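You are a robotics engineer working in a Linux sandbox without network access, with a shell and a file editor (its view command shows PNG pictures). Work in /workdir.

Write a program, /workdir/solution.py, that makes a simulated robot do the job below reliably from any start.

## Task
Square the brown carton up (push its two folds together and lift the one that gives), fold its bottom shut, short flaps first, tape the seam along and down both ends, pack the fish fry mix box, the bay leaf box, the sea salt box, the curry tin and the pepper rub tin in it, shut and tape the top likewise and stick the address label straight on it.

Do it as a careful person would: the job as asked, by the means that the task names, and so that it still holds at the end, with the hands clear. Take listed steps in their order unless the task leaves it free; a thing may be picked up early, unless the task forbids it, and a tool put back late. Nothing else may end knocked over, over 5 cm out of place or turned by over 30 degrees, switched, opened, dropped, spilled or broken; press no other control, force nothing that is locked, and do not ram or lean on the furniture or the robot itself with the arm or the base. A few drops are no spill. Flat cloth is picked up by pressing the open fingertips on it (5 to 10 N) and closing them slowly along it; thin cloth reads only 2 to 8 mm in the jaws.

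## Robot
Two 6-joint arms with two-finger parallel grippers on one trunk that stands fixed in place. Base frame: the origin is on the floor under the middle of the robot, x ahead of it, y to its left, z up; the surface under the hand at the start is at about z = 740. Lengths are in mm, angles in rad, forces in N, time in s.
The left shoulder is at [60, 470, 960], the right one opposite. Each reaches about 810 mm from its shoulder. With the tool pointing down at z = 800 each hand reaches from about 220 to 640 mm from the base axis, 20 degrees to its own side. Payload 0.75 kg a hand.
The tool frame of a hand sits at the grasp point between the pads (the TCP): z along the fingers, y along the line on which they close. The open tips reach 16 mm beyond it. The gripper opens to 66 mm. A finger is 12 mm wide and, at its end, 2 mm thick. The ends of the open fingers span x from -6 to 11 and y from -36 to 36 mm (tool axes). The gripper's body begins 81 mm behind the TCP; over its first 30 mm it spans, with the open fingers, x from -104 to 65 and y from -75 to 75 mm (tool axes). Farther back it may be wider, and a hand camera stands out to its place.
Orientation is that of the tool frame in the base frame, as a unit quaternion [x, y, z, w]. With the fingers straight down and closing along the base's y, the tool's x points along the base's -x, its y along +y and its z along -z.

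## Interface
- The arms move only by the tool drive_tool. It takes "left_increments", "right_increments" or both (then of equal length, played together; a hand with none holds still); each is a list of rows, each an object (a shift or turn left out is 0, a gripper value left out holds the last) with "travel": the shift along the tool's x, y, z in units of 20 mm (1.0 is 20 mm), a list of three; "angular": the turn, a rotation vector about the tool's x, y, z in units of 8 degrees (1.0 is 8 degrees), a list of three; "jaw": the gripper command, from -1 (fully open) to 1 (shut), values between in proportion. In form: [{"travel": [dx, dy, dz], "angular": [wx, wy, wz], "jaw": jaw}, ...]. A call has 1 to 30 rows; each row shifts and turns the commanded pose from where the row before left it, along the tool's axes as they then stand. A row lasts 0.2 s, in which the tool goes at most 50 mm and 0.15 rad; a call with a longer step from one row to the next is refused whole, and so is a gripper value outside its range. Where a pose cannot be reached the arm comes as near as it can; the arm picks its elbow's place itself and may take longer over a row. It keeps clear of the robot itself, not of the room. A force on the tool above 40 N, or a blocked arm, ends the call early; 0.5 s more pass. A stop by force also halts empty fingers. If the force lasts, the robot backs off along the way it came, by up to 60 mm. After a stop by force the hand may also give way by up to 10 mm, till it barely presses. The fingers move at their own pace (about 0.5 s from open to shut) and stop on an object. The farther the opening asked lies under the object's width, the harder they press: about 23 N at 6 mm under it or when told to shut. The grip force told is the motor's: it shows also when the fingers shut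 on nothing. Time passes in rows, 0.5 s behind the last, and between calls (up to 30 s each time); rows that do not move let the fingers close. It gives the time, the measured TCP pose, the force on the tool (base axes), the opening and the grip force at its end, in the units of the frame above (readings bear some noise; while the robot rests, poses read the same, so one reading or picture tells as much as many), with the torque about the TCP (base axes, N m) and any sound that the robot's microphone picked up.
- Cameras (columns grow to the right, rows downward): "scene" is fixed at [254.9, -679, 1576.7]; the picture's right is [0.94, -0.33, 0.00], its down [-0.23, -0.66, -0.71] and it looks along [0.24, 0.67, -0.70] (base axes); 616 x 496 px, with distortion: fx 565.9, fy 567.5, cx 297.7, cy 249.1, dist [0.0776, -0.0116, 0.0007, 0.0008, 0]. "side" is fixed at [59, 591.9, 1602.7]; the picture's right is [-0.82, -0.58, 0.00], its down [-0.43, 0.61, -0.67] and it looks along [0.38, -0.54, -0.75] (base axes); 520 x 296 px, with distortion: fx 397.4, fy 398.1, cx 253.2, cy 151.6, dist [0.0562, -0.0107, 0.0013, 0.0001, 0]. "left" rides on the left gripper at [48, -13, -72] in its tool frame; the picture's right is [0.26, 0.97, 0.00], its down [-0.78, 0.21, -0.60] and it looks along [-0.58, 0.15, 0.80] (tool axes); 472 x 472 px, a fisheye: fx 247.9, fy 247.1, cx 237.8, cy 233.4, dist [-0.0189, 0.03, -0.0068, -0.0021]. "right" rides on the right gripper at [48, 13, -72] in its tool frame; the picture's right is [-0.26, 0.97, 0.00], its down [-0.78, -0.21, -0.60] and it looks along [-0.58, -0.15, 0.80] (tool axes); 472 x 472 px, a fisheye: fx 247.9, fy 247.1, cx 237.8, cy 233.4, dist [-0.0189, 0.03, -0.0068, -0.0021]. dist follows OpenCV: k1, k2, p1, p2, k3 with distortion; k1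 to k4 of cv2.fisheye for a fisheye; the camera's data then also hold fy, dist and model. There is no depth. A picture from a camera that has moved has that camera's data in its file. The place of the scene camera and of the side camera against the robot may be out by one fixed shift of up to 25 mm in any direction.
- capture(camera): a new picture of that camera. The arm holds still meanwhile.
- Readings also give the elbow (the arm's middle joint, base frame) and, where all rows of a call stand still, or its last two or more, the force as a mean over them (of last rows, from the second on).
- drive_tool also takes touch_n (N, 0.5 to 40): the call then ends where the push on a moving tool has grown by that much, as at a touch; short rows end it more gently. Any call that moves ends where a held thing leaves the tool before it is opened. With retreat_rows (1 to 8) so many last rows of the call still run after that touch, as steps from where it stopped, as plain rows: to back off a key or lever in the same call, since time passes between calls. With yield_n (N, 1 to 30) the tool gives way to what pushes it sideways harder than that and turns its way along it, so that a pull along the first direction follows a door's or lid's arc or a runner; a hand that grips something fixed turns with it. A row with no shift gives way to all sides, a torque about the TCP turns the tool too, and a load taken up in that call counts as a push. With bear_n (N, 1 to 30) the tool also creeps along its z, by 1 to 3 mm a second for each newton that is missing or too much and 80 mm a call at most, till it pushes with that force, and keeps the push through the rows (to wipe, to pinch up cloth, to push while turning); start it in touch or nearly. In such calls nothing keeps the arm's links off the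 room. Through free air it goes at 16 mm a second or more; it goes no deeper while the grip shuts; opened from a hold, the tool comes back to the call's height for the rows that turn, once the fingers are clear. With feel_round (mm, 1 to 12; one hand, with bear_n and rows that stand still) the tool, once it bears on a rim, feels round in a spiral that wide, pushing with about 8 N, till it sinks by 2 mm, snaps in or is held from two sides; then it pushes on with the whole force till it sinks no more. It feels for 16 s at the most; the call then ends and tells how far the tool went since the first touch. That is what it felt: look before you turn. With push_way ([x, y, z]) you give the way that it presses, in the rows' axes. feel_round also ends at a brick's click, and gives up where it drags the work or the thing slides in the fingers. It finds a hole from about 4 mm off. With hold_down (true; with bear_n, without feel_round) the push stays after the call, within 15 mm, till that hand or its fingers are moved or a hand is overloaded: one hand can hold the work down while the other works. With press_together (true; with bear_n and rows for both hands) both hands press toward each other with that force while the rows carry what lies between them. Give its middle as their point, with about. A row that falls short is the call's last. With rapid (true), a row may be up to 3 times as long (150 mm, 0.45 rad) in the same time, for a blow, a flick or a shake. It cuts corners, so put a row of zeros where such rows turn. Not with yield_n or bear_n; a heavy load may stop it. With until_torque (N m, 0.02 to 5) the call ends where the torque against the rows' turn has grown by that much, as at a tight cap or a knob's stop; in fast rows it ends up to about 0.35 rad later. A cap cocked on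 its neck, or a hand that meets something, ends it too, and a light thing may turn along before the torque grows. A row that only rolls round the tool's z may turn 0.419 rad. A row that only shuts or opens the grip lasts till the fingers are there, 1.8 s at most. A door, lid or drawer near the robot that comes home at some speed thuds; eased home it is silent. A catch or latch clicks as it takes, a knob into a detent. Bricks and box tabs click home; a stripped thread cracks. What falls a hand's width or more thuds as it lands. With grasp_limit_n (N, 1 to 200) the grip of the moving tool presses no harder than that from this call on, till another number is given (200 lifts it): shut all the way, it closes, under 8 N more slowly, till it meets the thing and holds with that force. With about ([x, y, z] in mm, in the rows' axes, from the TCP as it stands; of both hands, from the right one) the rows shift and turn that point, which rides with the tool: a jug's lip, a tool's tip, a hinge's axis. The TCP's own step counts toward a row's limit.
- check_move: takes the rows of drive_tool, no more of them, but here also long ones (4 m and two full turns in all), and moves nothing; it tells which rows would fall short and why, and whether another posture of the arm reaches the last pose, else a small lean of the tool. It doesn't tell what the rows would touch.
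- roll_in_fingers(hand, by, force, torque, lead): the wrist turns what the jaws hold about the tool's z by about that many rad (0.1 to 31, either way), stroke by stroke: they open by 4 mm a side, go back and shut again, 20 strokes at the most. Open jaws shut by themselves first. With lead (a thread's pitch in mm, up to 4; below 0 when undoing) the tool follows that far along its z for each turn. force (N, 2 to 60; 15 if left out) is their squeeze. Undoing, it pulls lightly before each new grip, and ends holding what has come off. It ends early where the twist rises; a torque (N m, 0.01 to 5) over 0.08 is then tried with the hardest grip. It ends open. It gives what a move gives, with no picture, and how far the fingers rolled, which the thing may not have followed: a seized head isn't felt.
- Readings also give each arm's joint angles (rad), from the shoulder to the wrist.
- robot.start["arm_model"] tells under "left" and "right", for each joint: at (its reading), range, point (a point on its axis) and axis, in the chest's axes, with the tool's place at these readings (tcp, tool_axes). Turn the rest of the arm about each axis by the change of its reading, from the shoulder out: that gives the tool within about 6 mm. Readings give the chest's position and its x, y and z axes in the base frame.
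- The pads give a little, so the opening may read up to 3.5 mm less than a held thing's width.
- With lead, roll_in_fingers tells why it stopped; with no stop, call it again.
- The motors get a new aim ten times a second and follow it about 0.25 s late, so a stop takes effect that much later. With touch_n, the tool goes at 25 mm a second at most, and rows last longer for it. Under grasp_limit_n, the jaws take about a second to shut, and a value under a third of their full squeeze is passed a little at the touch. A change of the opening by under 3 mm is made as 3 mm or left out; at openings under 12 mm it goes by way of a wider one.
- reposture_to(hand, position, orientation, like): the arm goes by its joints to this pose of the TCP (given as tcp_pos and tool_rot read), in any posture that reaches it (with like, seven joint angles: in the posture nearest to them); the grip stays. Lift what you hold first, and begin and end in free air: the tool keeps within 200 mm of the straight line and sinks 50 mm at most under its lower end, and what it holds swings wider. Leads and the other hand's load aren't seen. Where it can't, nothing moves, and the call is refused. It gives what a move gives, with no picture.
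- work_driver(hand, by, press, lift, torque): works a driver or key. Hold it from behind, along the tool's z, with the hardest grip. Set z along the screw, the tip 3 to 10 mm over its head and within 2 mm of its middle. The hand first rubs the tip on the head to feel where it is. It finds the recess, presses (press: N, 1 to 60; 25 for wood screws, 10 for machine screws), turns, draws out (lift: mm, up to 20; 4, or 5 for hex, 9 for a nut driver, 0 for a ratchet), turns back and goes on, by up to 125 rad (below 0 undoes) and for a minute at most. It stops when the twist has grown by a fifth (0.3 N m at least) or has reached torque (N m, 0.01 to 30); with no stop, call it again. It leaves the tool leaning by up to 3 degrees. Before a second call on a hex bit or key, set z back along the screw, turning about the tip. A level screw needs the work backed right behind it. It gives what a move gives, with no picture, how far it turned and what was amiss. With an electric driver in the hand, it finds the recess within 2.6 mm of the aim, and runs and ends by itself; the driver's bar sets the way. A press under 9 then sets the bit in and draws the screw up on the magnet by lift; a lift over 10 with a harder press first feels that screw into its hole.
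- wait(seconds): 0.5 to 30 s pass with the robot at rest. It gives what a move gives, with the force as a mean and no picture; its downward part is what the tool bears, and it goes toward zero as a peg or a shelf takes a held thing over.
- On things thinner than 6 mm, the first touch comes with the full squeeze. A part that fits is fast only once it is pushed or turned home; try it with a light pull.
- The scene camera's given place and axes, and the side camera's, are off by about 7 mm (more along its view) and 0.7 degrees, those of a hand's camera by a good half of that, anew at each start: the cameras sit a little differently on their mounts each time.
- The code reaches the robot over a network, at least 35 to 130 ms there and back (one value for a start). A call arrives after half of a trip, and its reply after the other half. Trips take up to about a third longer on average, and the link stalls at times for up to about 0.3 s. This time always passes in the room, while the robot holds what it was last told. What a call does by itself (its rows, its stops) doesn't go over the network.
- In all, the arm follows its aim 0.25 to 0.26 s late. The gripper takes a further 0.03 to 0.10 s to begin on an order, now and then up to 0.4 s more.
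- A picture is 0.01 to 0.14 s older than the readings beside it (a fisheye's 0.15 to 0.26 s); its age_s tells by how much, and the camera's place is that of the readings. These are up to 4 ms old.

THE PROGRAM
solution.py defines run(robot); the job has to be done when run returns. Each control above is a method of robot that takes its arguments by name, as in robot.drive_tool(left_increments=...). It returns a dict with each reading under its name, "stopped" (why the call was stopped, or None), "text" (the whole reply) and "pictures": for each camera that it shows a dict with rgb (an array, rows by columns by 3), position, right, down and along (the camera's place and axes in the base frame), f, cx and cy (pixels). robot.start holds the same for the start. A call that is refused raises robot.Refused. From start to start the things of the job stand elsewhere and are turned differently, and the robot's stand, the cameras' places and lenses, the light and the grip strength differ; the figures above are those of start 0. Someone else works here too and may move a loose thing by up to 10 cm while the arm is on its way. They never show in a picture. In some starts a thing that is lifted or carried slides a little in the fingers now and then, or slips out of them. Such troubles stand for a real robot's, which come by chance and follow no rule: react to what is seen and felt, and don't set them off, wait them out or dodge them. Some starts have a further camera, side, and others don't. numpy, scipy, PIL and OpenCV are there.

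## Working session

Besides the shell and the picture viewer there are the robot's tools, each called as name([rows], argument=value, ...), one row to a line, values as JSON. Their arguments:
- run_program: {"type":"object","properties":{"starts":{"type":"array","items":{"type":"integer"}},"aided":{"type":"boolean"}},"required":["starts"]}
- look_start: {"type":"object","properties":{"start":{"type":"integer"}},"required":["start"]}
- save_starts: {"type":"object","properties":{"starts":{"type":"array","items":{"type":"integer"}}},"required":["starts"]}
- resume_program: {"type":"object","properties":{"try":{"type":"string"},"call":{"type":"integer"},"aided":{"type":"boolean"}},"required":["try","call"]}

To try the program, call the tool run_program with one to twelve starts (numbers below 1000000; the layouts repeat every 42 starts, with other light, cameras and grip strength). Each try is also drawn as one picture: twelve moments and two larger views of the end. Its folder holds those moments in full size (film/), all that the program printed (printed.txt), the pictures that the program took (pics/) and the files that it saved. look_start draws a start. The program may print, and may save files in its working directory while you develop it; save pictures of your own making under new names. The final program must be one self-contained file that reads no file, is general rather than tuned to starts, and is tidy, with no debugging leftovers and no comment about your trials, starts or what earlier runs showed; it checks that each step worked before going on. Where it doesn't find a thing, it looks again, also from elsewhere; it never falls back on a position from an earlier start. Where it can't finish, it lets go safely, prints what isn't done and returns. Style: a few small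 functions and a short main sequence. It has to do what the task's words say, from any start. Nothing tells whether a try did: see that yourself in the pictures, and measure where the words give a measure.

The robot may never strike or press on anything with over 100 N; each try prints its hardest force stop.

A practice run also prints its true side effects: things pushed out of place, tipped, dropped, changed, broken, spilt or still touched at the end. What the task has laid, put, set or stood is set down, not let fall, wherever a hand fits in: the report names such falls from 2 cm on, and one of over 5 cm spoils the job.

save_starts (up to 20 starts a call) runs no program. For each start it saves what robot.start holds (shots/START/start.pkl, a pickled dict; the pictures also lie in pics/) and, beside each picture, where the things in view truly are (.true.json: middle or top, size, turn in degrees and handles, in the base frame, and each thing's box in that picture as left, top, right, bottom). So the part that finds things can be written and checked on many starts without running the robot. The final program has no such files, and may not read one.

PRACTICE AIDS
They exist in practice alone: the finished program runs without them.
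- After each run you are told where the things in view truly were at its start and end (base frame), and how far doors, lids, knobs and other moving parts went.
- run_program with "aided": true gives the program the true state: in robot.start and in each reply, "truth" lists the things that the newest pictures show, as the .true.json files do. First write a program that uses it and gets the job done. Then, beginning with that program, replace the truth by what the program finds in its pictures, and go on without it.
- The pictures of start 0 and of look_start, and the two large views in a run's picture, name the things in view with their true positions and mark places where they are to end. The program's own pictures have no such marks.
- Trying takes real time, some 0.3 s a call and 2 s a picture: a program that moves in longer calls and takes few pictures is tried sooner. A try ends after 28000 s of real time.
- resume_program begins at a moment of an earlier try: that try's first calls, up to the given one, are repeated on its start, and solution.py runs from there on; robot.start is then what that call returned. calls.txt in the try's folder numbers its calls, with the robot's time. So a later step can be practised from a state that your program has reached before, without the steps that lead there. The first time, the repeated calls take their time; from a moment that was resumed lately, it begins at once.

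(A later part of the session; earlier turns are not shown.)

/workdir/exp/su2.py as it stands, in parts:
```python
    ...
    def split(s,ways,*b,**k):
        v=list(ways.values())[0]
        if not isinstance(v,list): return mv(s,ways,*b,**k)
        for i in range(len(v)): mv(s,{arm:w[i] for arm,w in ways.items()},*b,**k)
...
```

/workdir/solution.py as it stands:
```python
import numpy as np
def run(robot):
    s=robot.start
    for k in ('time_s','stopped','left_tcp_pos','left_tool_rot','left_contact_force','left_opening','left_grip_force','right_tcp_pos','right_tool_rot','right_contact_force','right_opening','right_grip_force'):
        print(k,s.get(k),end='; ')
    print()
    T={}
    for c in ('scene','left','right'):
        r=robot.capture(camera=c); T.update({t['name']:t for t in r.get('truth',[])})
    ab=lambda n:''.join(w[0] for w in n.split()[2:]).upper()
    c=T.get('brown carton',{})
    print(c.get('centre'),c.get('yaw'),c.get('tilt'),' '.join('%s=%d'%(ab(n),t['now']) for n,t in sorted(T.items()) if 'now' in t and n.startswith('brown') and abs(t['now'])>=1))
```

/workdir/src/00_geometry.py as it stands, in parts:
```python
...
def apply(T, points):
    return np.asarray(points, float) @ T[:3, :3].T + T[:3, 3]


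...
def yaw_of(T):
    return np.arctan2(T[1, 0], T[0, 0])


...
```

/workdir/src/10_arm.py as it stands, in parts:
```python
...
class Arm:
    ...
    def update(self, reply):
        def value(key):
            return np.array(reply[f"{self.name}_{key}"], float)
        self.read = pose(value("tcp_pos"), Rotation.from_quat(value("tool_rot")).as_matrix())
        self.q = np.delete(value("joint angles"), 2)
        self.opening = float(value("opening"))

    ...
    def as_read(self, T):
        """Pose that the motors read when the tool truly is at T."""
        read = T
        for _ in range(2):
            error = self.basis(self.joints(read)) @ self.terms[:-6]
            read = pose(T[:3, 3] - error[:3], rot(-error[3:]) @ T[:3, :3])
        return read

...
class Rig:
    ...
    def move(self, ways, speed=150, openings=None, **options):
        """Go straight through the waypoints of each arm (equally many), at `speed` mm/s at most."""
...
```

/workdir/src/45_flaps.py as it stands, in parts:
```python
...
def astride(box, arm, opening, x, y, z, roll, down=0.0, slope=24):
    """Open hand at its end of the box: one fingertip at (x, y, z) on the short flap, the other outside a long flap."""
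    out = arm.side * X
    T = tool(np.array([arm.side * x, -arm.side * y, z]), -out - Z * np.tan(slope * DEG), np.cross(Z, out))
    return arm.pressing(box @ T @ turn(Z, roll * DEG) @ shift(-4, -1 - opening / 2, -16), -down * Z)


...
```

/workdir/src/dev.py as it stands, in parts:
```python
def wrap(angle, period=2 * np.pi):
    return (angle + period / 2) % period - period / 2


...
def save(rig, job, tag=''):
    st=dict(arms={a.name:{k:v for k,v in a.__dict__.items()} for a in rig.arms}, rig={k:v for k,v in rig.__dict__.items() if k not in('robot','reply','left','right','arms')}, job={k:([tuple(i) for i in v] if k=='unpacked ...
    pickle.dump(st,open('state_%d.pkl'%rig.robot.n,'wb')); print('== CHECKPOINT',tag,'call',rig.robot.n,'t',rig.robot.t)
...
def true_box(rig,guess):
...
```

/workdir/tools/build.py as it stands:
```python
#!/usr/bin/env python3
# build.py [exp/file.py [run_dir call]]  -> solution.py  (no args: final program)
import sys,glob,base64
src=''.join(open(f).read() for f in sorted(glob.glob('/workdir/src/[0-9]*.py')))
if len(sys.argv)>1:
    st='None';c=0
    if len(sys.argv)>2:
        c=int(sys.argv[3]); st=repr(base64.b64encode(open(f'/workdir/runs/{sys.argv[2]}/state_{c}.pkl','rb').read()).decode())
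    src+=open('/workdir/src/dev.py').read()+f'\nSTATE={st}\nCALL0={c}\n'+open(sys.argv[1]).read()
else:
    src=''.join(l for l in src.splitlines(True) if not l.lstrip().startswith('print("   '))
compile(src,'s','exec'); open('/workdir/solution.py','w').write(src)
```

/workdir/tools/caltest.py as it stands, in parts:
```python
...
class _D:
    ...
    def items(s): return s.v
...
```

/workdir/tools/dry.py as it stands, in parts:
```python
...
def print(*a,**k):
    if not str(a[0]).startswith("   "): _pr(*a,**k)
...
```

resume_program(try="121_start378", call=130, aided=true)

```text
start 378: the program ran to its end; ended at 220 s after 3 calls; force stops 0; side effects: parcel gun was pushed out of place; parcel is still touched; parcel left bottom is still touched; parcel back bottom is still touched; parcel front bottom is still touched; picture: runs/124_start378/film.png
truly, at the start (base frame, mm): brown carton middle [369.0, -12.0, 742.0], turned -65.0 degrees; fish fry mix box middle [595.0, 417.0, 772.0], turned -20.0 degrees; brown carton inside top [329.0, -30.0, 828.0], turned -65.0 degrees; bay leaf box middle [510.0, 344.0, 767.0], turned -20.0 degrees; sea salt box middle [568.0, 217.0, 769.0], turned -20.0 degrees; curry tin middle [607.0, 304.0, 772.0], turned -23.0 degrees; pepper rub tin middle [471.0, 257.0, 772.0], turned -23.0 degrees; address label middle [654.0, -402.0, 815.0], turned -87.0 degrees; seasoning board middle [558.0, 330.0, 746.0], turned -23.0 degrees; brown carton left bottom flap middle [273.0, -17.0, 749.0], turned to 0.0 degrees (shut 90.0, open 0.0); brown carton left top flap middle [437.0, 57.0, 749.0], turned to 0.0 degrees (shut 90.0, open 0.0); brown carton front bottom flap middle [284.0, -51.0, 742.0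], turned to 0.0 degrees (shut 90.0, open 0.0); brown carton left wall middle [355.0, 20.0, 749.0], turned to 2.0 degrees (shut 90.0, open 0.0); brown carton front top flap middle [455.0, 27.0, 742.0], turned to 0.0 degrees (shut 90.0, open 0.0); brown carton back bottom flap middle [354.0, -205.0, 752.0], turned to 0.0 degrees (shut 90.0, open 0.0); brown carton back wall middle [440.0, -167.0, 752.0], turned to 178.0 degrees (shut 90.0, open 0.0)
truly, at the end (base frame, mm): brown carton middle [381.0, -129.0, 876.0], turned -72.0 degrees; fish fry mix box middle [595.0, 417.0, 772.0], turned -20.0 degrees; brown carton inside top [464.0, -103.0, 920.0], turned -72.0 degrees; bay leaf box middle [510.0, 344.0, 767.0], turned -20.0 degrees; curry tin middle [607.0, 304.0, 772.0], turned -23.0 degrees; pepper rub tin middle [471.0, 257.0, 772.0], turned -23.0 degrees; address label middle [654.0, -402.0, 815.0], turned -87.0 degrees; brown carton left bottom flap middle [441.0, -26.0, 924.0], turned to 87.3 degrees (shut 90.0, open 0.0); brown carton back bottom flap middle [528.0, -79.0, 965.0], turned to 26.5 degrees (shut 90.0, open 0.0); brown carton right bottom flap middle [487.0, -177.0, 928.0], turned to 82.0 degrees (shut 90.0, open 0.0); brown carton right wall middle [500.0, -217.0, 876.0], turned to 91.1 degrees (shut 90.0, open 0.0); brown carton left wall middle [427.0, 15.0, 875.0], turned to 91.1 degrees (shut 90.0, open 0.0); brown carton front bottom flap middle [389.0, -126.0, 969.0], turned to 10.2 degrees (shut 90.0, open 0.0); brown carton back wall middle [546.0, -73.0, 875.0], turned to 88.9 degrees (shut 90.0, open 0.0); brown carton right top flap middle [500.0, -217.0, 786.0], turned to 0.0 degrees (shut 90.0, open 0.0); brown carton front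 top flap middle [376.0, -131.0, 782.0], turned to -7.2 degrees (shut 90.0, open 0.0)
truly, parts that move: brown carton left bottom flap turns from 90 (shut) to 0 (open) degrees: 0 at the start, 0 to 89.1 on the way, 87.3 at the end; brown carton left top flap turns from 90 (shut) to 0 (open) degrees: 0 at the start, -0.9 to 0 on the way, -0.9 at the end; brown carton front bottom flap turns from 90 (shut) to 0 (open) degrees: 0 at the start, 0 to 57.8 on the way, 10.2 at the end; brown carton left wall turns from 90 (shut) to 0 (open) degrees: 2 at the start, 2 to 91.5 on the way, 91.1 at the end; brown carton front top flap turns from 90 (shut) to 0 (open) degrees: 0 at the start, -7.2 to 0 on the way, -7.2 at the end; brown carton back bottom flap turns from 90 (shut) to 0 (open) degrees: 0 at the start, -0.1 to 26.5 on the way, 26.5 at the end; brown carton back wall turns from 90 (shut) to 0 (open) degrees: 178 at the start, 88.5 to 178 on the way, 88.9 at the end; brown carton right bottom flap turns from 90 (shut) to 0 (open) degrees: 88.8 at the start, 80.2 to 88.8 on the way, 82 at the end
time_s 219.7; stopped None; left_tcp_pos [495.5, 7.1, 962.6]; left_tool_rot [-0.177, 0.817, -0.547, -0.038]; left_contact_force [13.1, -6.1, 19.4]; left_opening 65.0; left_grip_force 0.0; right_tcp_pos [399.6, -234.8, 915.5]; right_tool_rot [0.938, 0.194, 0.028, -0.286]; right_contact_force [-6.9, -3.0, 14.6]; right_opening 61.0; right_grip_force 3.8; 
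[381.0, -129.0, 876.0] -72.0 90 BBF=26 BW=88 FBF=10 FTF=-7 LBF=87 LW=91 RBF=82 RW=91
```

resume_program(try="121_start378", call=129, aided=true)

```text
start 378: the program ran to its end; ended at 217 s after 3 calls; force stops 0; side effects: parcel gun was pushed out of place; parcel is still touched; parcel left bottom is still touched; parcel front bottom is still touched; picture: runs/125_start378/film.png
truly, at the start (base frame, mm): brown carton middle [369.0, -12.0, 742.0], turned -65.0 degrees; fish fry mix box middle [595.0, 417.0, 772.0], turned -20.0 degrees; brown carton inside top [329.0, -30.0, 828.0], turned -65.0 degrees; bay leaf box middle [510.0, 344.0, 767.0], turned -20.0 degrees; sea salt box middle [568.0, 217.0, 769.0], turned -20.0 degrees; curry tin middle [607.0, 304.0, 772.0], turned -23.0 degrees; pepper rub tin middle [471.0, 257.0, 772.0], turned -23.0 degrees; address label middle [654.0, -402.0, 815.0], turned -87.0 degrees; seasoning board middle [558.0, 330.0, 746.0], turned -23.0 degrees; brown carton left bottom flap middle [273.0, -17.0, 749.0], turned to 0.0 degrees (shut 90.0, open 0.0); brown carton left top flap middle [437.0, 57.0, 749.0], turned to 0.0 degrees (shut 90.0, open 0.0); brown carton front bottom flap middle [284.0, -51.0, 742.0], turned to 0.0 degrees (shut 90.0, open 0.0); brown carton left wall middle [355.0, 20.0, 749.0], turned to 2.0 degrees (shut 90.0, open 0.0); brown carton front top flap middle [455.0, 27.0, 742.0], turned to 0.0 degrees (shut 90.0, open 0.0); brown carton back bottom flap middle [354.0, -205.0, 752.0], turned to 0.0 degrees (shut 90.0, open 0.0); brown carton back wall middle [440.0, -167.0, 752.0], turned to 178.0 degrees (shut 90.0, open 0.0)
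truly, at the end (base frame, mm): brown carton middle [377.0, -130.0, 876.0], turned -71.0 degrees; fish fry mix box middle [595.0, 417.0, 772.0], turned -20.0 degrees; brown carton inside top [459.0, -101.0, 921.0], turned -71.0 degrees; bay leaf box middle [510.0, 344.0, 767.0], turned -20.0 degrees; curry tin middle [607.0, 304.0, 772.0], turned -23.0 degrees; address label middle [654.0, -402.0, 815.0], turned -87.0 degrees; brown carton left bottom flap middle [433.0, -31.0, 924.0], turned to 89.1 degrees (shut 90.0, open 0.0); brown carton back bottom flap middle [544.0, -79.0, 970.0], turned to -0.1 degrees (shut 90.0, open 0.0); brown carton left wall middle [421.0, 11.0, 876.0], turned to 87.7 degrees (shut 90.0, open 0.0); brown carton right bottom flap middle [488.0, -179.0, 930.0], turned to 80.2 degrees (shut 90.0, open 0.0); brown carton right wall middle [500.0, -220.0, 876.0], turned to 87.7 degrees (shut 90.0, open 0.0); brown carton back wall middle [544.0, -79.0, 876.0], turned to 92.3 degrees (shut 90.0, open 0.0); brown carton front bottom flap middle [396.0, -123.0, 966.0], turned to 26.6 degrees (shut 90.0, open 0.0); brown carton right top flap middle [500.0, -220.0, 786.0], turned to 0.0 degrees (shut 90.0, open 0.0); brown carton left top flap middle [421.0, 11.0, 786.0], turned to -0.9 degrees (shut 90.0, open 0.0); brown carton front top flap middle [375.0, -131.0, 783.0], turned to -3.0 degrees (shut 90.0, open 0.0)
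truly, parts that move: brown carton left bottom flap turns from 90 (shut) to 0 (open) degrees: 0 at the start, 0 to 89.1 on the way, 89.1 at the end; brown carton left top flap turns from 90 (shut) to 0 (open) degrees: 0 at the start, -0.9 to 0 on the way, -0.9 at the end; brown carton front bottom flap turns from 90 (shut) to 0 (open) degrees: 0 at the start, 0 to 57.8 on the way, 26.6 at the end; brown carton left wall turns from 90 (shut) to 0 (open) degrees: 2 at the start, 2 to 91.5 on the way, 87.7 at the end; brown carton front top flap turns from 90 (shut) to 0 (open) degrees: 0 at the start, -3 to 0 on the way, -3 at the end; brown carton back bottom flap turns from 90 (shut) to 0 (open) degrees: 0 at the start, -0.1 to 0 on the way, -0.1 at the end; brown carton back wall turns from 90 (shut) to 0 (open) degrees: 178 at the start, 88.5 to 178 on the way, 92.3 at the end; brown carton right bottom flap turns from 90 (shut) to 0 (open) degrees: 88.8 at the start, 80.2 to 88.8 on the way, 80.2 at the end
time_s 216.8; stopped None; left_tcp_pos [498.6, 1.8, 943.8]; left_tool_rot [-0.509, 0.664, -0.463, -0.294]; left_contact_force [-0.9, 1.3, 18.2]; left_opening 64.0; left_grip_force 0.0; right_tcp_pos [397.9, -235.2, 916.2]; right_tool_rot [0.938, 0.194, 0.024, -0.285]; right_contact_force [-6.4, -3.6, 16.1]; right_opening 60.8; right_grip_force 3.2; 
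[377.0, -130.0, 876.0] -71.0 90 BW=92 FBF=26 FTF=-3 LBF=89 LW=87 RBF=80 RW=87
```

```bash
cd /workdir; ls runs/123_start378/pics runs/124_start378/pics runs/125_start378/pics | tr '\n' ' '; python3 - <<'EOF'
import glob
from PIL import Image
W=Image.new('RGB',(1560,496*3))
for r,d in enumerate(('123','125','124')):
    x=0
    for c in ('scene','left','right'):
        fs=sorted(glob.glob(f'/workdir/runs/{d}_start378/pics/*{c}.png'))
        if fs:
            im=Image.open(fs[-1]).convert('RGB'); W.paste(im,(x,496*r)); x+=im.width
W.save('/workdir/v/a.png')
EOF
```

```text
runs/123_start378/pics: 154_scene.json 154_scene.png 155_left.json 155_left.png 156_right.json 156_right.png  runs/124_start378/pics: 156_scene.json 156_scene.png 157_left.json 157_left.png 158_right.json 158_right.png  runs/125_start378/pics: 155_scene.json 155_scene.png 156_left.json 156_left.png 157_right.json 157_right.png 
```

View /workdir/v/a.png

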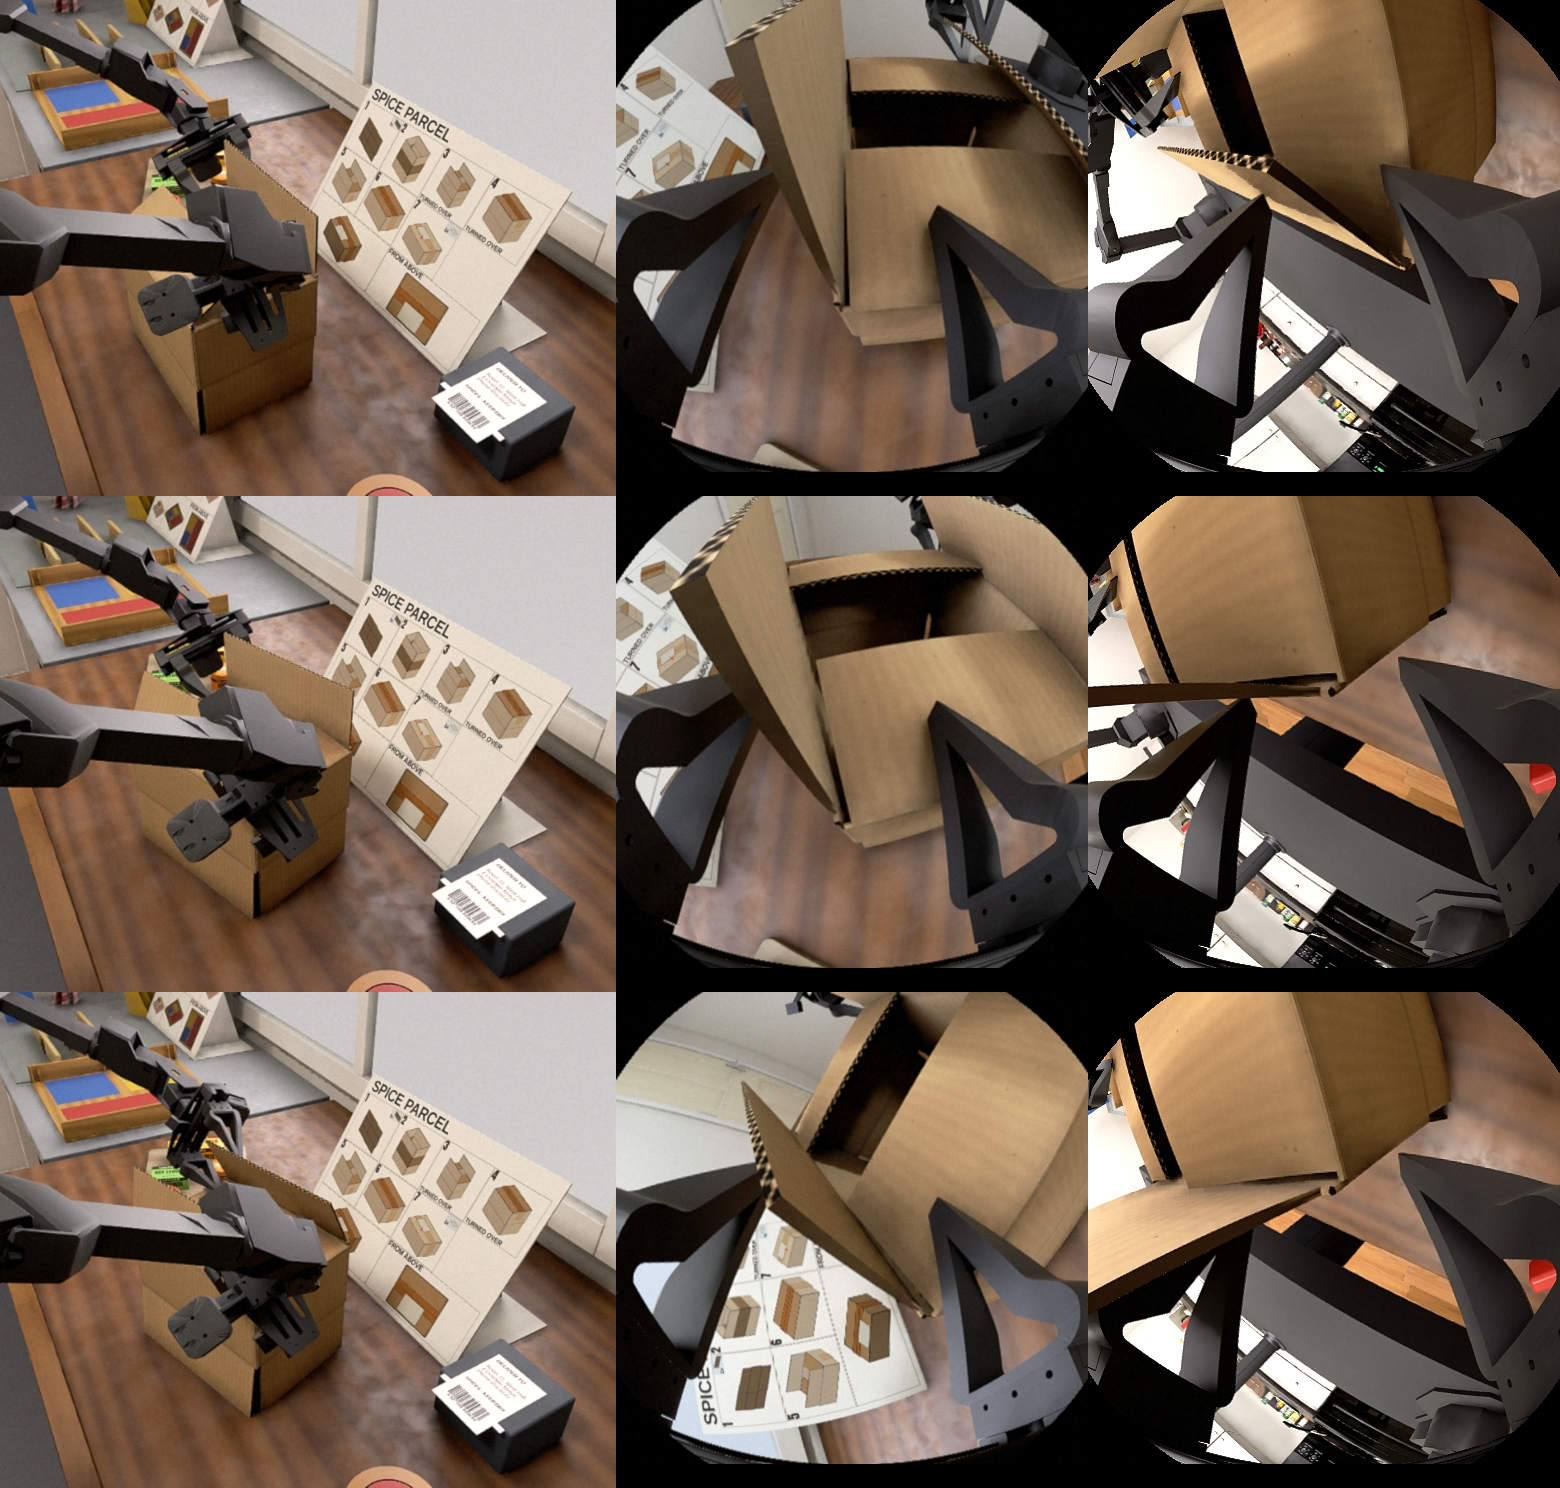

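```bash
cd /workdir && ls runs/122_start378 runs/122_start355 | tr '\n' ' '; sed -n 122,136p runs/120_start355/calls.txt | tr '\n' ';'; grep -n "blocked" -B3 -A6 runs/101_start45/out.txt runs/105_start1/out.txt | cut -c1-210 | grep -v "still the" | head -30
cat > exp/fold3_head.py <<'EOF'
def tips(rig,box):
    B=true_box(rig,box); o=[]
    for a in rig.arms:
        T=inv(B)@a.pose; s=np.array([a.side,-a.side,1]); G=inv(box)@a.goal
        o.append('%s A%s B%s lag%s F%s'%(a.name[0],(apply(T,(4,1+a.opening/2,16))*s).round().astype(int),(apply(T,(4,-1-a.opening/2,16))*s).round().astype(int),(((inv(box)@a.pose)-G)[:3,3]*s).round().astype(int),np.round(rig.reply[a.name+'_contact_force']).astype(int)))
    T=rig.robot.now; ab=lambda n:''.join(w[0] for w in n.split()[2:]).upper()
    print(rig.robot.n,'box',np.r_[(inv(box)@B)[:2,3],wrap(yaw_of(B)-yaw_of(box))/DEG].round().astype(int),' '.join('%s=%.0f'%(ab(n),v['now']) for n,v in sorted(T.items()) if 'now' in v and n.startswith('brown') and abs(v['now'])>=1 and ab(n)[-1]=='F'),' '.join(o))
def rest_of_fold(rig,box,dy,first=True):
    def go(arms, opening, *places):
        try: rig.move({arm: [astride(box, arm, opening, *place) for place in places] for arm in arms}, 80, {arm: opening for arm in arms})
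        finally: tips(rig,box)
    for arm in rig.right, rig.left:
        d=dy if arm is rig.right else 0
        if arm is rig.left or first: go([arm], 66, (82, 35, 50, 45, 10), (84, 33, 50, 75, 11))
        go([arm], 46, (84, 31, 50, 80, 11), (86, 31, 49, 102, 12), (88, 33, 53, 102, 6), (112, 33+d/2, 54, 96, 4, 32), (126, 28+d, 54, 88, 3, 46))
        go([arm], 60, (142, 18+d, 54, 80, 3, 55), (156, 16+d, 52, 78, 3, 55), (156, 12+d, 36, 78, 6, 55), (154, 10+d, 18, 78, 10, 55))
    go(rig.arms, 60, (156, 14, 45, 78, 0, 55), (180, 26, 100, 78, 0, 45), (190, 42, 160, 84, 0, 35))
def exact(rig,job,dy,box):
    for a in rig.arms: a.update(rig.robot.start)
    L,R=rig.arms
    L.aim=L.as_read(astride(box,L,66,80,38,50,20,9)); R.aim=R.as_read(astride(box,R,66,84,33,50,75,11)); tips(rig,box)
    rest_of_fold(rig,box,dy,False)
EOF
mk(){ (cat exp/fold3_head.py; echo "$1") > exp/fold3.py; python3 tools/build.py exp/fold3.py $2 $3; }
mk "def experiment(rig,job): exact(rig,job,0,placed(418,-100,93*DEG,BOTTOM_UP))" 122_start378 113
```

```text
runs/122_start355: calls.txt film film.png log.pkl out.txt pics printed.txt shots.pkls solution.py state_102.pkl state_112.pkl state_153.pkl state_48.pkl  runs/122_start378: calls.txt film film.png log.pkl out.txt pics printed.txt shots.pkls solution.py state_103.pkl state_113.pkl state_152.pkl state_48.pkl 122 186.0 s capture;123 192.3 s drive_tool;124 193.5 s drive_tool;125 193.6 s capture;126 193.7 s capture;127 197.1 s drive_tool;128 200.1 s drive_tool;129 203.4 s drive_tool;130 204.9 s drive_tool;131 205.9 s drive_tool;132 208.2 s drive_tool;133 211.0 s drive_tool;134 212.5 s drive_tool;135 214.6 s drive_tool;136 216.7 s drive_tool;runs/101_start45/out.txt-20-== CHECKPOINT 2 folding the short bottom flaps call 136 t 205.8
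runs/101_start45/out.txt-21-140 box (363 -102 96)->(356 -100 92) q[0.5, 0.54, 0.54] err [-10  -4  -5] C [279.2, -102.9, 876.0] -83.0 90 LBF=39 LW=88 RBF=38
runs/101_start45/out.txt:23:  [147] STOPPED stopped in row 8 (right hand): the arm was blocked (hand on something outsi
runs/101_start45/out.txt:24:Trouble in folding the long bottom flaps: stopped in row 8 (right hand): the arm was blocked (hand on something outside); the commanded pose is now the measured one
runs/101_start45/out.txt-25-147 ! in fold>fold_flaps>go C [286.2, -99.9, 878.0] -87.0 91 FBF=45 LBF=88 LW=89 RBF=88
runs/101_start45/out.txt-26-157 box (356 -100 92)->(378 -142 79) q[0.59, 0.59, 0.59] err [ 1  2 -1] C [291.2, -128.9, 876.0] -100.0 90 BBF=1 FBF=18 LBF=83 LW=90 RBF=81
runs/101_start45/out.txt-28-168 box (369 -100 95)->(368 -98 92) q[0.59, 0.58, 0.57] err [-1  2 -1] C [282.2, -103.9, 876.0] -87.0 90 BBF=1 FBF=15 LBF=80 LW=90 RBF=81
runs/101_start45/out.txt-30-185 box (368 -98 92)->(374 -101 93) q[0.63, 0.64, 0.64] err [-1  2 -1] C [287.2, -108.9, 876.0] -86.0 90 BBF=46 FBF=50 LBF=87 LW=90 RBF=87
--
runs/105_start1/out.txt-18-118 box (412 -101 94)->(415 -104 93) q[0.58, 0.59, 0.57] err [ 1  1 -2] C [327.9, -108.9, 876.0] -85.0 90 FBF=-1 LBF=41 LTF=-1 LW=88 RBF=38
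runs/105_start1/out.txt-20-  [125] STOPPED stopped in row 12 (right hand): the held thing left the tool; the commanded
runs/105_start1/out.txt:21:  [130] STOPPED stopped in row 7 (left hand): the arm was blocked (hand on something outsid
runs/105_start1/out.txt:22:Trouble in folding the long bottom flaps: stopped in row 7 (left hand): the arm was blocked (hand on something outside); the commanded pose is now the measured one
runs/105_start1/out.txt-23-130 ! in fold>fold_flaps>go C [375.9, -127.9, 876.0] -72.0 90 BBF=35 FBF=4 LBF=88 LW=92 RBF=83
runs/105_start1/out.txt-24-  [135] right hand out of reach, approached as far as the arm can: row 11 (row 11: joint 6 at its end (1 is at the shoulder); short by 8.0 mm and 0.017 rad)
runs/105_start1/out.txt-25-139 box (415 -104 93)->(445 -55 95) q[0.26, 0.45, 0.46] err [ 3 -2 -1] C [355.9, -60.9, 876.0] -84.0 90 BBF=14 FBF=14 LBF=80 LTF=-1 LW=90 RBF=80
runs/105_start1/out.txt-26-143 box (445 -55 95)->(445 -54 95) q[0.49, 0.5, 0.48] err [ 3 -2 -1] C [355.9, -60.9, 876.0] -84.0 90 BBF=14 FBF=14 LBF=80 LW=90 RBF=80
runs/105_start1/out.txt-27-152 box (415 -100 95)->(419 -100 94) q[0.46, 0.45, 0.42] err [ 0 -2  0] C [331.9, -104.9, 876.0] -86.0 90 BBF=14 FBF=14 LBF=80 LTF=-1 LW=90 RBF=80
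```

resume_program(try="121_start378", call=127, aided=true)

```text
start 378: the program ran to its end; ended at 229 s after 6 calls; force stops 0; side effects: parcel gun was pushed out of place; picture: runs/126_start378/film.png
truly, at the start (base frame, mm): brown carton middle [369.0, -12.0, 742.0], turned -65.0 degrees; fish fry mix box middle [595.0, 417.0, 772.0], turned -20.0 degrees; brown carton inside top [329.0, -30.0, 828.0], turned -65.0 degrees; bay leaf box middle [510.0, 344.0, 767.0], turned -20.0 degrees; sea salt box middle [568.0, 217.0, 769.0], turned -20.0 degrees; curry tin middle [607.0, 304.0, 772.0], turned -23.0 degrees; pepper rub tin middle [471.0, 257.0, 772.0], turned -23.0 degrees; address label middle [654.0, -402.0, 815.0], turned -87.0 degrees; seasoning board middle [558.0, 330.0, 746.0], turned -23.0 degrees; brown carton left bottom flap middle [273.0, -17.0, 749.0], turned to 0.0 degrees (shut 90.0, open 0.0); brown carton left top flap middle [437.0, 57.0, 749.0], turned to 0.0 degrees (shut 90.0, open 0.0); brown carton front bottom flap middle [284.0, -51.0, 742.0], turned to 0.0 degrees (shut 90.0, open 0.0); brown carton left wall middle [355.0, 20.0, 749.0], turned to 2.0 degrees (shut 90.0, open 0.0); brown carton front top flap middle [455.0, 27.0, 742.0], turned to 0.0 degrees (shut 90.0, open 0.0); brown carton back bottom flap middle [354.0, -205.0, 752.0], turned to 0.0 degrees (shut 90.0, open 0.0); brown carton back wall middle [440.0, -167.0, 752.0], turned to 178.0 degrees (shut 90.0, open 0.0)
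truly, at the end (base frame, mm): brown carton middle [342.0, -107.0, 876.0], turned -83.0 degrees; fish fry mix box middle [595.0, 417.0, 772.0], turned -20.0 degrees; brown carton inside top [428.0, -95.0, 921.0], turned -83.0 degrees; bay leaf box middle [510.0, 344.0, 767.0], turned -20.0 degrees; sea salt box middle [568.0, 217.0, 769.0], turned -20.0 degrees; curry tin middle [607.0, 304.0, 772.0], turned -23.0 degrees; pepper rub tin middle [471.0, 257.0, 772.0], turned -23.0 degrees; address label middle [654.0, -402.0, 815.0], turned -87.0 degrees; brown carton left bottom flap middle [417.0, -18.0, 925.0], turned to 87.3 degrees (shut 90.0, open 0.0); brown carton right bottom flap middle [438.0, -174.0, 925.0], turned to 87.2 degrees (shut 90.0, open 0.0); brown carton left wall middle [412.0, 25.0, 876.0], turned to 89.8 degrees (shut 90.0, open 0.0); brown carton back bottom flap middle [483.0, -89.0, 957.0], turned to 46.7 degrees (shut 90.0, open 0.0); brown carton right wall middle [444.0, -216.0, 876.0], turned to 89.8 degrees (shut 90.0, open 0.0); brown carton front bottom flap middle [374.0, -102.0, 955.0], turned to 49.4 degrees (shut 90.0, open 0.0); brown carton back wall middle [514.0, -84.0, 876.0], turned to 90.2 degrees (shut 90.0, open 0.0); brown carton left top flap middle [412.0, 26.0, 787.0], turned to -0.9 degrees (shut 90.0, open 0.0)
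truly, parts that move: brown carton left bottom flap turns from 90 (shut) to 0 (open) degrees: 0 at the start, 0 to 90 on the way, 87.3 at the end; brown carton left top flap turns from 90 (shut) to 0 (open) degrees: 0 at the start, -1 to 0 on the way, -0.9 at the end; brown carton front bottom flap turns from 90 (shut) to 0 (open) degrees: 0 at the start, 0 to 90.3 on the way, 49.4 at the end; brown carton left wall turns from 90 (shut) to 0 (open) degrees: 2 at the start, 2 to 135 on the way, 89.8 at the end; brown carton front top flap turns from 90 (shut) to 0 (open) degrees: 0 at the start, 0 to 0 on the way, 0 at the end; brown carton back bottom flap turns from 90 (shut) to 0 (open) degrees: 0 at the start, 0 to 90.3 on the way, 46.7 at the end; brown carton back wall turns from 90 (shut) to 0 (open) degrees: 178 at the start, 45 to 178 on the way, 90.2 at the end; brown carton right bottom flap turns from 90 (shut) to 0 (open) degrees: -0 at the start, -0 to 90 on the way, 87.2 at the end
```

```bash
cd /workdir && cut -c1-230 $(ls -d runs/*/ | tail -1)out.txt
cat > tools/mk3.sh <<'EOF'
cd /workdir; (cat exp/fold3_head.py; echo "$1") > exp/fold3.py; python3 tools/build.py exp/fold3.py $2 $3
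EOF
sh tools/mk3.sh "def experiment(rig,job): exact(rig,job,-10,placed(418,-100,93*DEG,BOTTOM_UP))" 122_start378 113
```

```text
113 box [ 1 -4  1] FBF=35 LBF=89 RBF=87 l A[85 43 56] B[ 76 107  76] lag[ 3 11 42] F[-9 11 21] r A[84 32 53] B[ 59  51 111] lag[ -4 -10  25] F[-2 -1 18]
114 box [ 0 -6  0] FBF=57 LBF=89 RBF=88 l A[86 43 56] B[ 78 106  76] lag[ 3 12 42] F[-4  7 21] r A[118  41  50] B[84 43 84] lag[-9  5  2] F[-4  0  3]
115 box [  0 -11   3] FBF=90 LBF=90 RBF=90 l A[84 42 56] B[ 74 105  76] lag[ 3 13 42] F[-4  7 21] r A[146  28  17] B[96 39 53] lag[-11  -5  18] F[ 2  1 15]
116 box [ -1 -15   2] BBF=39 FBF=90 LBF=90 RBF=90 l A[84 27 53] B[ 59  45 111] lag[-4  9 46] F[ 2  0 23] r A[147  28  16] B[97 39 53] lag[-10  -8  17] F[ 2  3 12]
117 box [  0 -13   2] BBF=67 FBF=90 LBF=90 RBF=90 l A[130  22  50] B[95 23 83] lag[3 3 6] F[-6  6  4] r A[147  28  17] B[97 40 53] lag[-11  -5  18] F[ 0  1 15]
118 box [  0 -14   3] BBF=90 FBF=90 LBF=90 RBF=90 l A[158   7  19] B[107  18  54] lag[-4  8 33] F[ 1  2 20] r A[147  29  16] B[97 40 53] lag[-10  -7  17] F[ 2  2 14]
119 box [ 4 -8  4] BBF=47 FBF=49 LBF=87 RBF=87 l A[185  44 144] B[148  49 194] lag[  1  -4 -16] F[ 1 -1 -5] r A[188  66 152] B[153  70 202] lag[-2  1 -8] F[-1  1 -5]
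== CHECKPOINT end call 119 t 228.7
   rss 96 cpu 1
min slack {}
```

resume_program(try="121_start378", call=127, aided=true)

```text
start 378: the program ran to its end; ended at 229 s after 6 calls; force stops 0; side effects: parcel gun was pushed out of place; picture: runs/127_start378/film.png
truly, at the start (base frame, mm): brown carton middle [369.0, -12.0, 742.0], turned -65.0 degrees; fish fry mix box middle [595.0, 417.0, 772.0], turned -20.0 degrees; brown carton inside top [329.0, -30.0, 828.0], turned -65.0 degrees; bay leaf box middle [510.0, 344.0, 767.0], turned -20.0 degrees; sea salt box middle [568.0, 217.0, 769.0], turned -20.0 degrees; curry tin middle [607.0, 304.0, 772.0], turned -23.0 degrees; pepper rub tin middle [471.0, 257.0, 772.0], turned -23.0 degrees; address label middle [654.0, -402.0, 815.0], turned -87.0 degrees; seasoning board middle [558.0, 330.0, 746.0], turned -23.0 degrees; brown carton left bottom flap middle [273.0, -17.0, 749.0], turned to 0.0 degrees (shut 90.0, open 0.0); brown carton left top flap middle [437.0, 57.0, 749.0], turned to 0.0 degrees (shut 90.0, open 0.0); brown carton front bottom flap middle [284.0, -51.0, 742.0], turned to 0.0 degrees (shut 90.0, open 0.0); brown carton left wall middle [355.0, 20.0, 749.0], turned to 2.0 degrees (shut 90.0, open 0.0); brown carton front top flap middle [455.0, 27.0, 742.0], turned to 0.0 degrees (shut 90.0, open 0.0); brown carton back bottom flap middle [354.0, -205.0, 752.0], turned to 0.0 degrees (shut 90.0, open 0.0); brown carton back wall middle [440.0, -167.0, 752.0], turned to 178.0 degrees (shut 90.0, open 0.0)
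truly, at the end (base frame, mm): brown carton middle [336.0, -105.0, 876.0], turned -84.0 degrees; fish fry mix box middle [595.0, 417.0, 772.0], turned -20.0 degrees; brown carton inside top [422.0, -95.0, 921.0], turned -84.0 degrees; bay leaf box middle [510.0, 344.0, 767.0], turned -20.0 degrees; sea salt box middle [568.0, 217.0, 769.0], turned -20.0 degrees; curry tin middle [607.0, 304.0, 772.0], turned -23.0 degrees; pepper rub tin middle [471.0, 257.0, 772.0], turned -23.0 degrees; address label middle [654.0, -402.0, 815.0], turned -87.0 degrees; brown carton left bottom flap middle [413.0, -17.0, 925.0], turned to 87.2 degrees (shut 90.0, open 0.0); brown carton right bottom flap middle [431.0, -174.0, 925.0], turned to 87.2 degrees (shut 90.0, open 0.0); brown carton left wall middle [409.0, 26.0, 876.0], turned to 89.9 degrees (shut 90.0, open 0.0); brown carton back bottom flap middle [477.0, -89.0, 957.0], turned to 46.7 degrees (shut 90.0, open 0.0); brown carton right wall middle [436.0, -216.0, 876.0], turned to 89.9 degrees (shut 90.0, open 0.0); brown carton front bottom flap middle [368.0, -101.0, 955.0], turned to 49.5 degrees (shut 90.0, open 0.0); brown carton back wall middle [508.0, -86.0, 876.0], turned to 90.1 degrees (shut 90.0, open 0.0); brown carton left top flap middle [409.0, 26.0, 787.0], turned to -0.9 degrees (shut 90.0, open 0.0)
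truly, parts that move: brown carton left bottom flap turns from 90 (shut) to 0 (open) degrees: 0 at the start, 0 to 90 on the way, 87.2 at the end; brown carton left top flap turns from 90 (shut) to 0 (open) degrees: 0 at the start, -0.9 to 0 on the way, -0.9 at the end; brown carton front bottom flap turns from 90 (shut) to 0 (open) degrees: 0 at the start, 0 to 90.3 on the way, 49.5 at the end; brown carton left wall turns from 90 (shut) to 0 (open) degrees: 2 at the start, 2 to 90.6 on the way, 89.9 at the end; brown carton front top flap turns from 90 (shut) to 0 (open) degrees: 0 at the start, 0 to 0 on the way, 0 at the end; brown carton back bottom flap turns from 90 (shut) to 0 (open) degrees: 0 at the start, 0 to 90.3 on the way, 46.7 at the end; brown carton back wall turns from 90 (shut) to 0 (open) degrees: 178 at the start, 89.4 to 178 on the way, 90.1 at the end; brown carton right bottom flap turns from 90 (shut) to 0 (open) degrees: 87.2 at the start, 87.2 to 90 on the way, 87.2 at the end
```

```bash
cd /workdir && cut -c1-230 $(ls -d runs/*/ | tail -1)out.txt
```

```text
113 box [ 1 -4  1] FBF=35 LBF=89 RBF=87 l A[85 43 56] B[ 76 107  76] lag[ 3 11 42] F[-9 11 21] r A[84 32 53] B[ 59  51 111] lag[ -4 -10  25] F[-2 -1 18]
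114 box [-1 -6  1] FBF=60 LBF=89 RBF=88 l A[86 44 56] B[ 78 107  76] lag[ 2 13 42] F[-4  6 21] r A[115  34  50] B[81 36 85] lag[-11   7   2] F[-5  0  4]
115 box [-1 -7  1] FBF=90 LBF=90 RBF=90 l A[86 44 56] B[ 78 107  76] lag[ 3 14 42] F[-2  5 21] r A[145  13  16] B[95 26 53] lag[-13  -2  18] F[ 0  0 16]
116 box [ -1 -13   0] BBF=38 FBF=90 LBF=90 RBF=90 l A[86 27 53] B[ 61  46 111] lag[-3 10 46] F[ 2  0 23] r A[146  13  15] B[95 26 52] lag[-12  -6  17] F[ 0  2 12]
117 box [ 0 -8  1] BBF=65 FBF=90 LBF=90 RBF=90 l A[132  27  50] B[97 28 83] lag[4 5 7] F[-6  7  4] r A[145  13  16] B[95 26 53] lag[-13  -3  18] F[-2  1 15]
118 box [ 0 -9  1] BBF=90 FBF=90 LBF=90 RBF=90 l A[158   8  18] B[107  20  54] lag[-4  9 33] F[ 1  1 19] r A[146  12  16] B[95 25 53] lag[-13  -4  18] F[ 0  2 15]
119 box [ 5 -2  3] BBF=47 FBF=50 LBF=87 RBF=87 l A[186  46 145] B[149  52 195] lag[  2  -3 -15] F[ 1 -1 -5] r A[190  57 152] B[155  61 203] lag[-1  1 -8] F[ 0  1 -4]
== CHECKPOINT end call 119 t 229.0
   rss 97 cpu 1
min slack {}
```

```bash
cd /workdir && python3 - <<'EOF'
s=open('exp/fold3_head.py').read()
s=s.replace("go([arm], 60, (142, 18+d, 54, 80, 3, 55), (156, 16+d, 52, 78, 3, 55),","go([arm], 60, (142, 18+d, 54-EARLY/2, 80, 3, 55), (156-EARLY/2, 16+d, 52-EARLY, 78, 3, 55),")
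open('exp/fold3_head.py','w').write("EARLY=0\n"+s)
EOF
sh tools/mk3.sh "def experiment(rig,job): exact(rig,job,5,placed(418,-100,93*DEG,BOTTOM_UP))" 122_start378 113
```

```text
(no output)
```

resume_program(try="121_start378", call=127, aided=true)

```text
start 378: the program ran to its end; ended at 229 s after 6 calls; force stops 0; side effects: parcel gun was pushed out of place; picture: runs/128_start378/film.png
truly, at the start (base frame, mm): brown carton middle [369.0, -12.0, 742.0], turned -65.0 degrees; fish fry mix box middle [595.0, 417.0, 772.0], turned -20.0 degrees; brown carton inside top [329.0, -30.0, 828.0], turned -65.0 degrees; bay leaf box middle [510.0, 344.0, 767.0], turned -20.0 degrees; sea salt box middle [568.0, 217.0, 769.0], turned -20.0 degrees; curry tin middle [607.0, 304.0, 772.0], turned -23.0 degrees; pepper rub tin middle [471.0, 257.0, 772.0], turned -23.0 degrees; address label middle [654.0, -402.0, 815.0], turned -87.0 degrees; seasoning board middle [558.0, 330.0, 746.0], turned -23.0 degrees; brown carton left bottom flap middle [273.0, -17.0, 749.0], turned to 0.0 degrees (shut 90.0, open 0.0); brown carton left top flap middle [437.0, 57.0, 749.0], turned to 0.0 degrees (shut 90.0, open 0.0); brown carton front bottom flap middle [284.0, -51.0, 742.0], turned to 0.0 degrees (shut 90.0, open 0.0); brown carton left wall middle [355.0, 20.0, 749.0], turned to 2.0 degrees (shut 90.0, open 0.0); brown carton front top flap middle [455.0, 27.0, 742.0], turned to 0.0 degrees (shut 90.0, open 0.0); brown carton back bottom flap middle [354.0, -205.0, 752.0], turned to 0.0 degrees (shut 90.0, open 0.0); brown carton back wall middle [440.0, -167.0, 752.0], turned to 178.0 degrees (shut 90.0, open 0.0)
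truly, at the end (base frame, mm): brown carton middle [344.0, -106.0, 876.0], turned -81.0 degrees; fish fry mix box middle [595.0, 417.0, 772.0], turned -20.0 degrees; brown carton inside top [429.0, -92.0, 921.0], turned -81.0 degrees; bay leaf box middle [510.0, 344.0, 767.0], turned -20.0 degrees; sea salt box middle [568.0, 217.0, 769.0], turned -20.0 degrees; curry tin middle [607.0, 304.0, 772.0], turned -23.0 degrees; pepper rub tin middle [471.0, 257.0, 772.0], turned -23.0 degrees; address label middle [654.0, -402.0, 815.0], turned -87.0 degrees; brown carton left bottom flap middle [417.0, -15.0, 925.0], turned to 87.2 degrees (shut 90.0, open 0.0); brown carton right bottom flap middle [442.0, -170.0, 925.0], turned to 87.2 degrees (shut 90.0, open 0.0); brown carton left wall middle [410.0, 28.0, 876.0], turned to 89.9 degrees (shut 90.0, open 0.0); brown carton back bottom flap middle [484.0, -83.0, 957.0], turned to 46.7 degrees (shut 90.0, open 0.0); brown carton right wall middle [449.0, -213.0, 876.0], turned to 89.9 degrees (shut 90.0, open 0.0); brown carton front bottom flap middle [376.0, -101.0, 955.0], turned to 49.3 degrees (shut 90.0, open 0.0); brown carton back wall middle [515.0, -78.0, 876.0], turned to 90.1 degrees (shut 90.0, open 0.0); brown carton left top flap middle [410.0, 29.0, 787.0], turned to -0.9 degrees (shut 90.0, open 0.0)
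truly, parts that move: brown carton left bottom flap turns from 90 (shut) to 0 (open) degrees: 0 at the start, 0 to 90 on the way, 87.2 at the end; brown carton left top flap turns from 90 (shut) to 0 (open) degrees: 0 at the start, -0.9 to 0 on the way, -0.9 at the end; brown carton front bottom flap turns from 90 (shut) to 0 (open) degrees: 0 at the start, 0 to 90.3 on the way, 49.3 at the end; brown carton left wall turns from 90 (shut) to 0 (open) degrees: 2 at the start, 2 to 90.1 on the way, 89.9 at the end; brown carton front top flap turns from 90 (shut) to 0 (open) degrees: 0 at the start, 0 to 0 on the way, 0 at the end; brown carton back bottom flap turns from 90 (shut) to 0 (open) degrees: 0 at the start, -0.4 to 90.3 on the way, 46.7 at the end; brown carton back wall turns from 90 (shut) to 0 (open) degrees: 178 at the start, 89.9 to 178 on the way, 90.1 at the end; brown carton right bottom flap turns from 90 (shut) to 0 (open) degrees: 87.2 at the start, 87.2 to 90 on the way, 87.2 at the end
```

```bash
cd /workdir && cut -c1-230 $(ls -d runs/*/ | tail -1)out.txt | head -9
sh tools/mk3.sh "EARLY=8
def experiment(rig,job): exact(rig,job,5,placed(418,-100,93*DEG,BOTTOM_UP))" 122_start378 113
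```

```text
113 box [ 1 -4  1] FBF=35 LBF=89 RBF=87 l A[85 43 56] B[ 76 107  76] lag[ 3 11 42] F[-9 11 21] r A[84 32 53] B[ 59  51 111] lag[ -4 -10  25] F[-2 -1 18]
114 box [ 0 -6  0] FBF=54 LBF=89 RBF=88 l A[86 43 56] B[ 78 106  76] lag[ 3 12 42] F[-5  8 21] r A[119  46  50] B[85 48 84] lag[-8  5  2] F[-4  0  4]
115 box [  0 -13   3] FBF=90 LBF=90 RBF=90 l A[84 42 56] B[ 73 105  76] lag[ 3 15 42] F[-2  6 21] r A[144  37  17] B[94 48 53] lag[-13  -5  17] F[ 0  1 16]
116 box [ -1 -17   3] BBF=39 FBF=90 LBF=90 RBF=90 l A[85 26 53] B[ 59  45 111] lag[-3 10 46] F[ 2  1 24] r A[144  37  17] B[94 48 53] lag[-12  -7  17] F[ 4  4 13]
117 box [  2 -14   3] BBF=66 FBF=90 LBF=90 RBF=90 l A[128  24  50] B[93 24 84] lag[3 3 7] F[-6  6  4] r A[146  38  17] B[96 49 53] lag[-12  -4  17] F[ 1  2 15]
118 box [  2 -14   3] BBF=90 FBF=90 LBF=90 RBF=90 l A[155   8  19] B[104  19  53] lag[-4  9 33] F[ 1  1 19] r A[147  38  16] B[96 48 53] lag[-12  -5  17] F[ 2  3 14]
119 box [  8 -10   6] BBF=47 FBF=49 LBF=87 RBF=87 l A[181  48 145] B[143  51 194] lag[  2  -4 -16] F[ 1 -1 -5] r A[189  75 152] B[154  77 203] lag[-1  2 -8] F[-1  1 -5]
== CHECKPOINT end call 119 t 228.8
   rss 97 cpu 1
```

resume_program(try="121_start378", call=127, aided=true)

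```text
start 378: the program ran to its end; ended at 229 s after 6 calls; force stops 0; side effects: parcel gun was pushed out of place; picture: runs/129_start378/film.png
truly, at the start (base frame, mm): brown carton middle [369.0, -12.0, 742.0], turned -65.0 degrees; fish fry mix box middle [595.0, 417.0, 772.0], turned -20.0 degrees; brown carton inside top [329.0, -30.0, 828.0], turned -65.0 degrees; bay leaf box middle [510.0, 344.0, 767.0], turned -20.0 degrees; sea salt box middle [568.0, 217.0, 769.0], turned -20.0 degrees; curry tin middle [607.0, 304.0, 772.0], turned -23.0 degrees; pepper rub tin middle [471.0, 257.0, 772.0], turned -23.0 degrees; address label middle [654.0, -402.0, 815.0], turned -87.0 degrees; seasoning board middle [558.0, 330.0, 746.0], turned -23.0 degrees; brown carton left bottom flap middle [273.0, -17.0, 749.0], turned to 0.0 degrees (shut 90.0, open 0.0); brown carton left top flap middle [437.0, 57.0, 749.0], turned to 0.0 degrees (shut 90.0, open 0.0); brown carton front bottom flap middle [284.0, -51.0, 742.0], turned to 0.0 degrees (shut 90.0, open 0.0); brown carton left wall middle [355.0, 20.0, 749.0], turned to 2.0 degrees (shut 90.0, open 0.0); brown carton front top flap middle [455.0, 27.0, 742.0], turned to 0.0 degrees (shut 90.0, open 0.0); brown carton back bottom flap middle [354.0, -205.0, 752.0], turned to 0.0 degrees (shut 90.0, open 0.0); brown carton back wall middle [440.0, -167.0, 752.0], turned to 178.0 degrees (shut 90.0, open 0.0)
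truly, at the end (base frame, mm): brown carton middle [345.0, -107.0, 876.0], turned -79.0 degrees; fish fry mix box middle [595.0, 417.0, 772.0], turned -20.0 degrees; brown carton inside top [430.0, -91.0, 921.0], turned -79.0 degrees; bay leaf box middle [510.0, 344.0, 767.0], turned -20.0 degrees; sea salt box middle [568.0, 217.0, 769.0], turned -20.0 degrees; curry tin middle [607.0, 304.0, 772.0], turned -23.0 degrees; pepper rub tin middle [471.0, 257.0, 772.0], turned -23.0 degrees; address label middle [654.0, -402.0, 815.0], turned -87.0 degrees; brown carton left bottom flap middle [416.0, -14.0, 925.0], turned to 87.2 degrees (shut 90.0, open 0.0); brown carton right bottom flap middle [445.0, -168.0, 925.0], turned to 87.2 degrees (shut 90.0, open 0.0); brown carton left wall middle [408.0, 29.0, 876.0], turned to 89.9 degrees (shut 90.0, open 0.0); brown carton back bottom flap middle [485.0, -81.0, 957.0], turned to 46.9 degrees (shut 90.0, open 0.0); brown carton right wall middle [453.0, -211.0, 876.0], turned to 89.9 degrees (shut 90.0, open 0.0); brown carton front bottom flap middle [377.0, -101.0, 955.0], turned to 49.4 degrees (shut 90.0, open 0.0); brown carton back wall middle [516.0, -75.0, 876.0], turned to 90.1 degrees (shut 90.0, open 0.0); brown carton left top flap middle [408.0, 30.0, 787.0], turned to -0.9 degrees (shut 90.0, open 0.0)
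truly, parts that move: brown carton left bottom flap turns from 90 (shut) to 0 (open) degrees: 0 at the start, 0 to 90 on the way, 87.2 at the end; brown carton left top flap turns from 90 (shut) to 0 (open) degrees: 0 at the start, -0.9 to 0 on the way, -0.9 at the end; brown carton front bottom flap turns from 90 (shut) to 0 (open) degrees: 0 at the start, 0 to 90.3 on the way, 49.4 at the end; brown carton left wall turns from 90 (shut) to 0 (open) degrees: 2 at the start, 2 to 91.1 on the way, 89.9 at the end; brown carton front top flap turns from 90 (shut) to 0 (open) degrees: 0 at the start, 0 to 0 on the way, 0 at the end; brown carton back bottom flap turns from 90 (shut) to 0 (open) degrees: 0 at the start, 0 to 90.3 on the way, 46.9 at the end; brown carton back wall turns from 90 (shut) to 0 (open) degrees: 178 at the start, 88.9 to 178 on the way, 90.1 at the end; brown carton right bottom flap turns from 90 (shut) to 0 (open) degrees: 87.2 at the start, 87.2 to 90 on the way, 87.2 at the end
```

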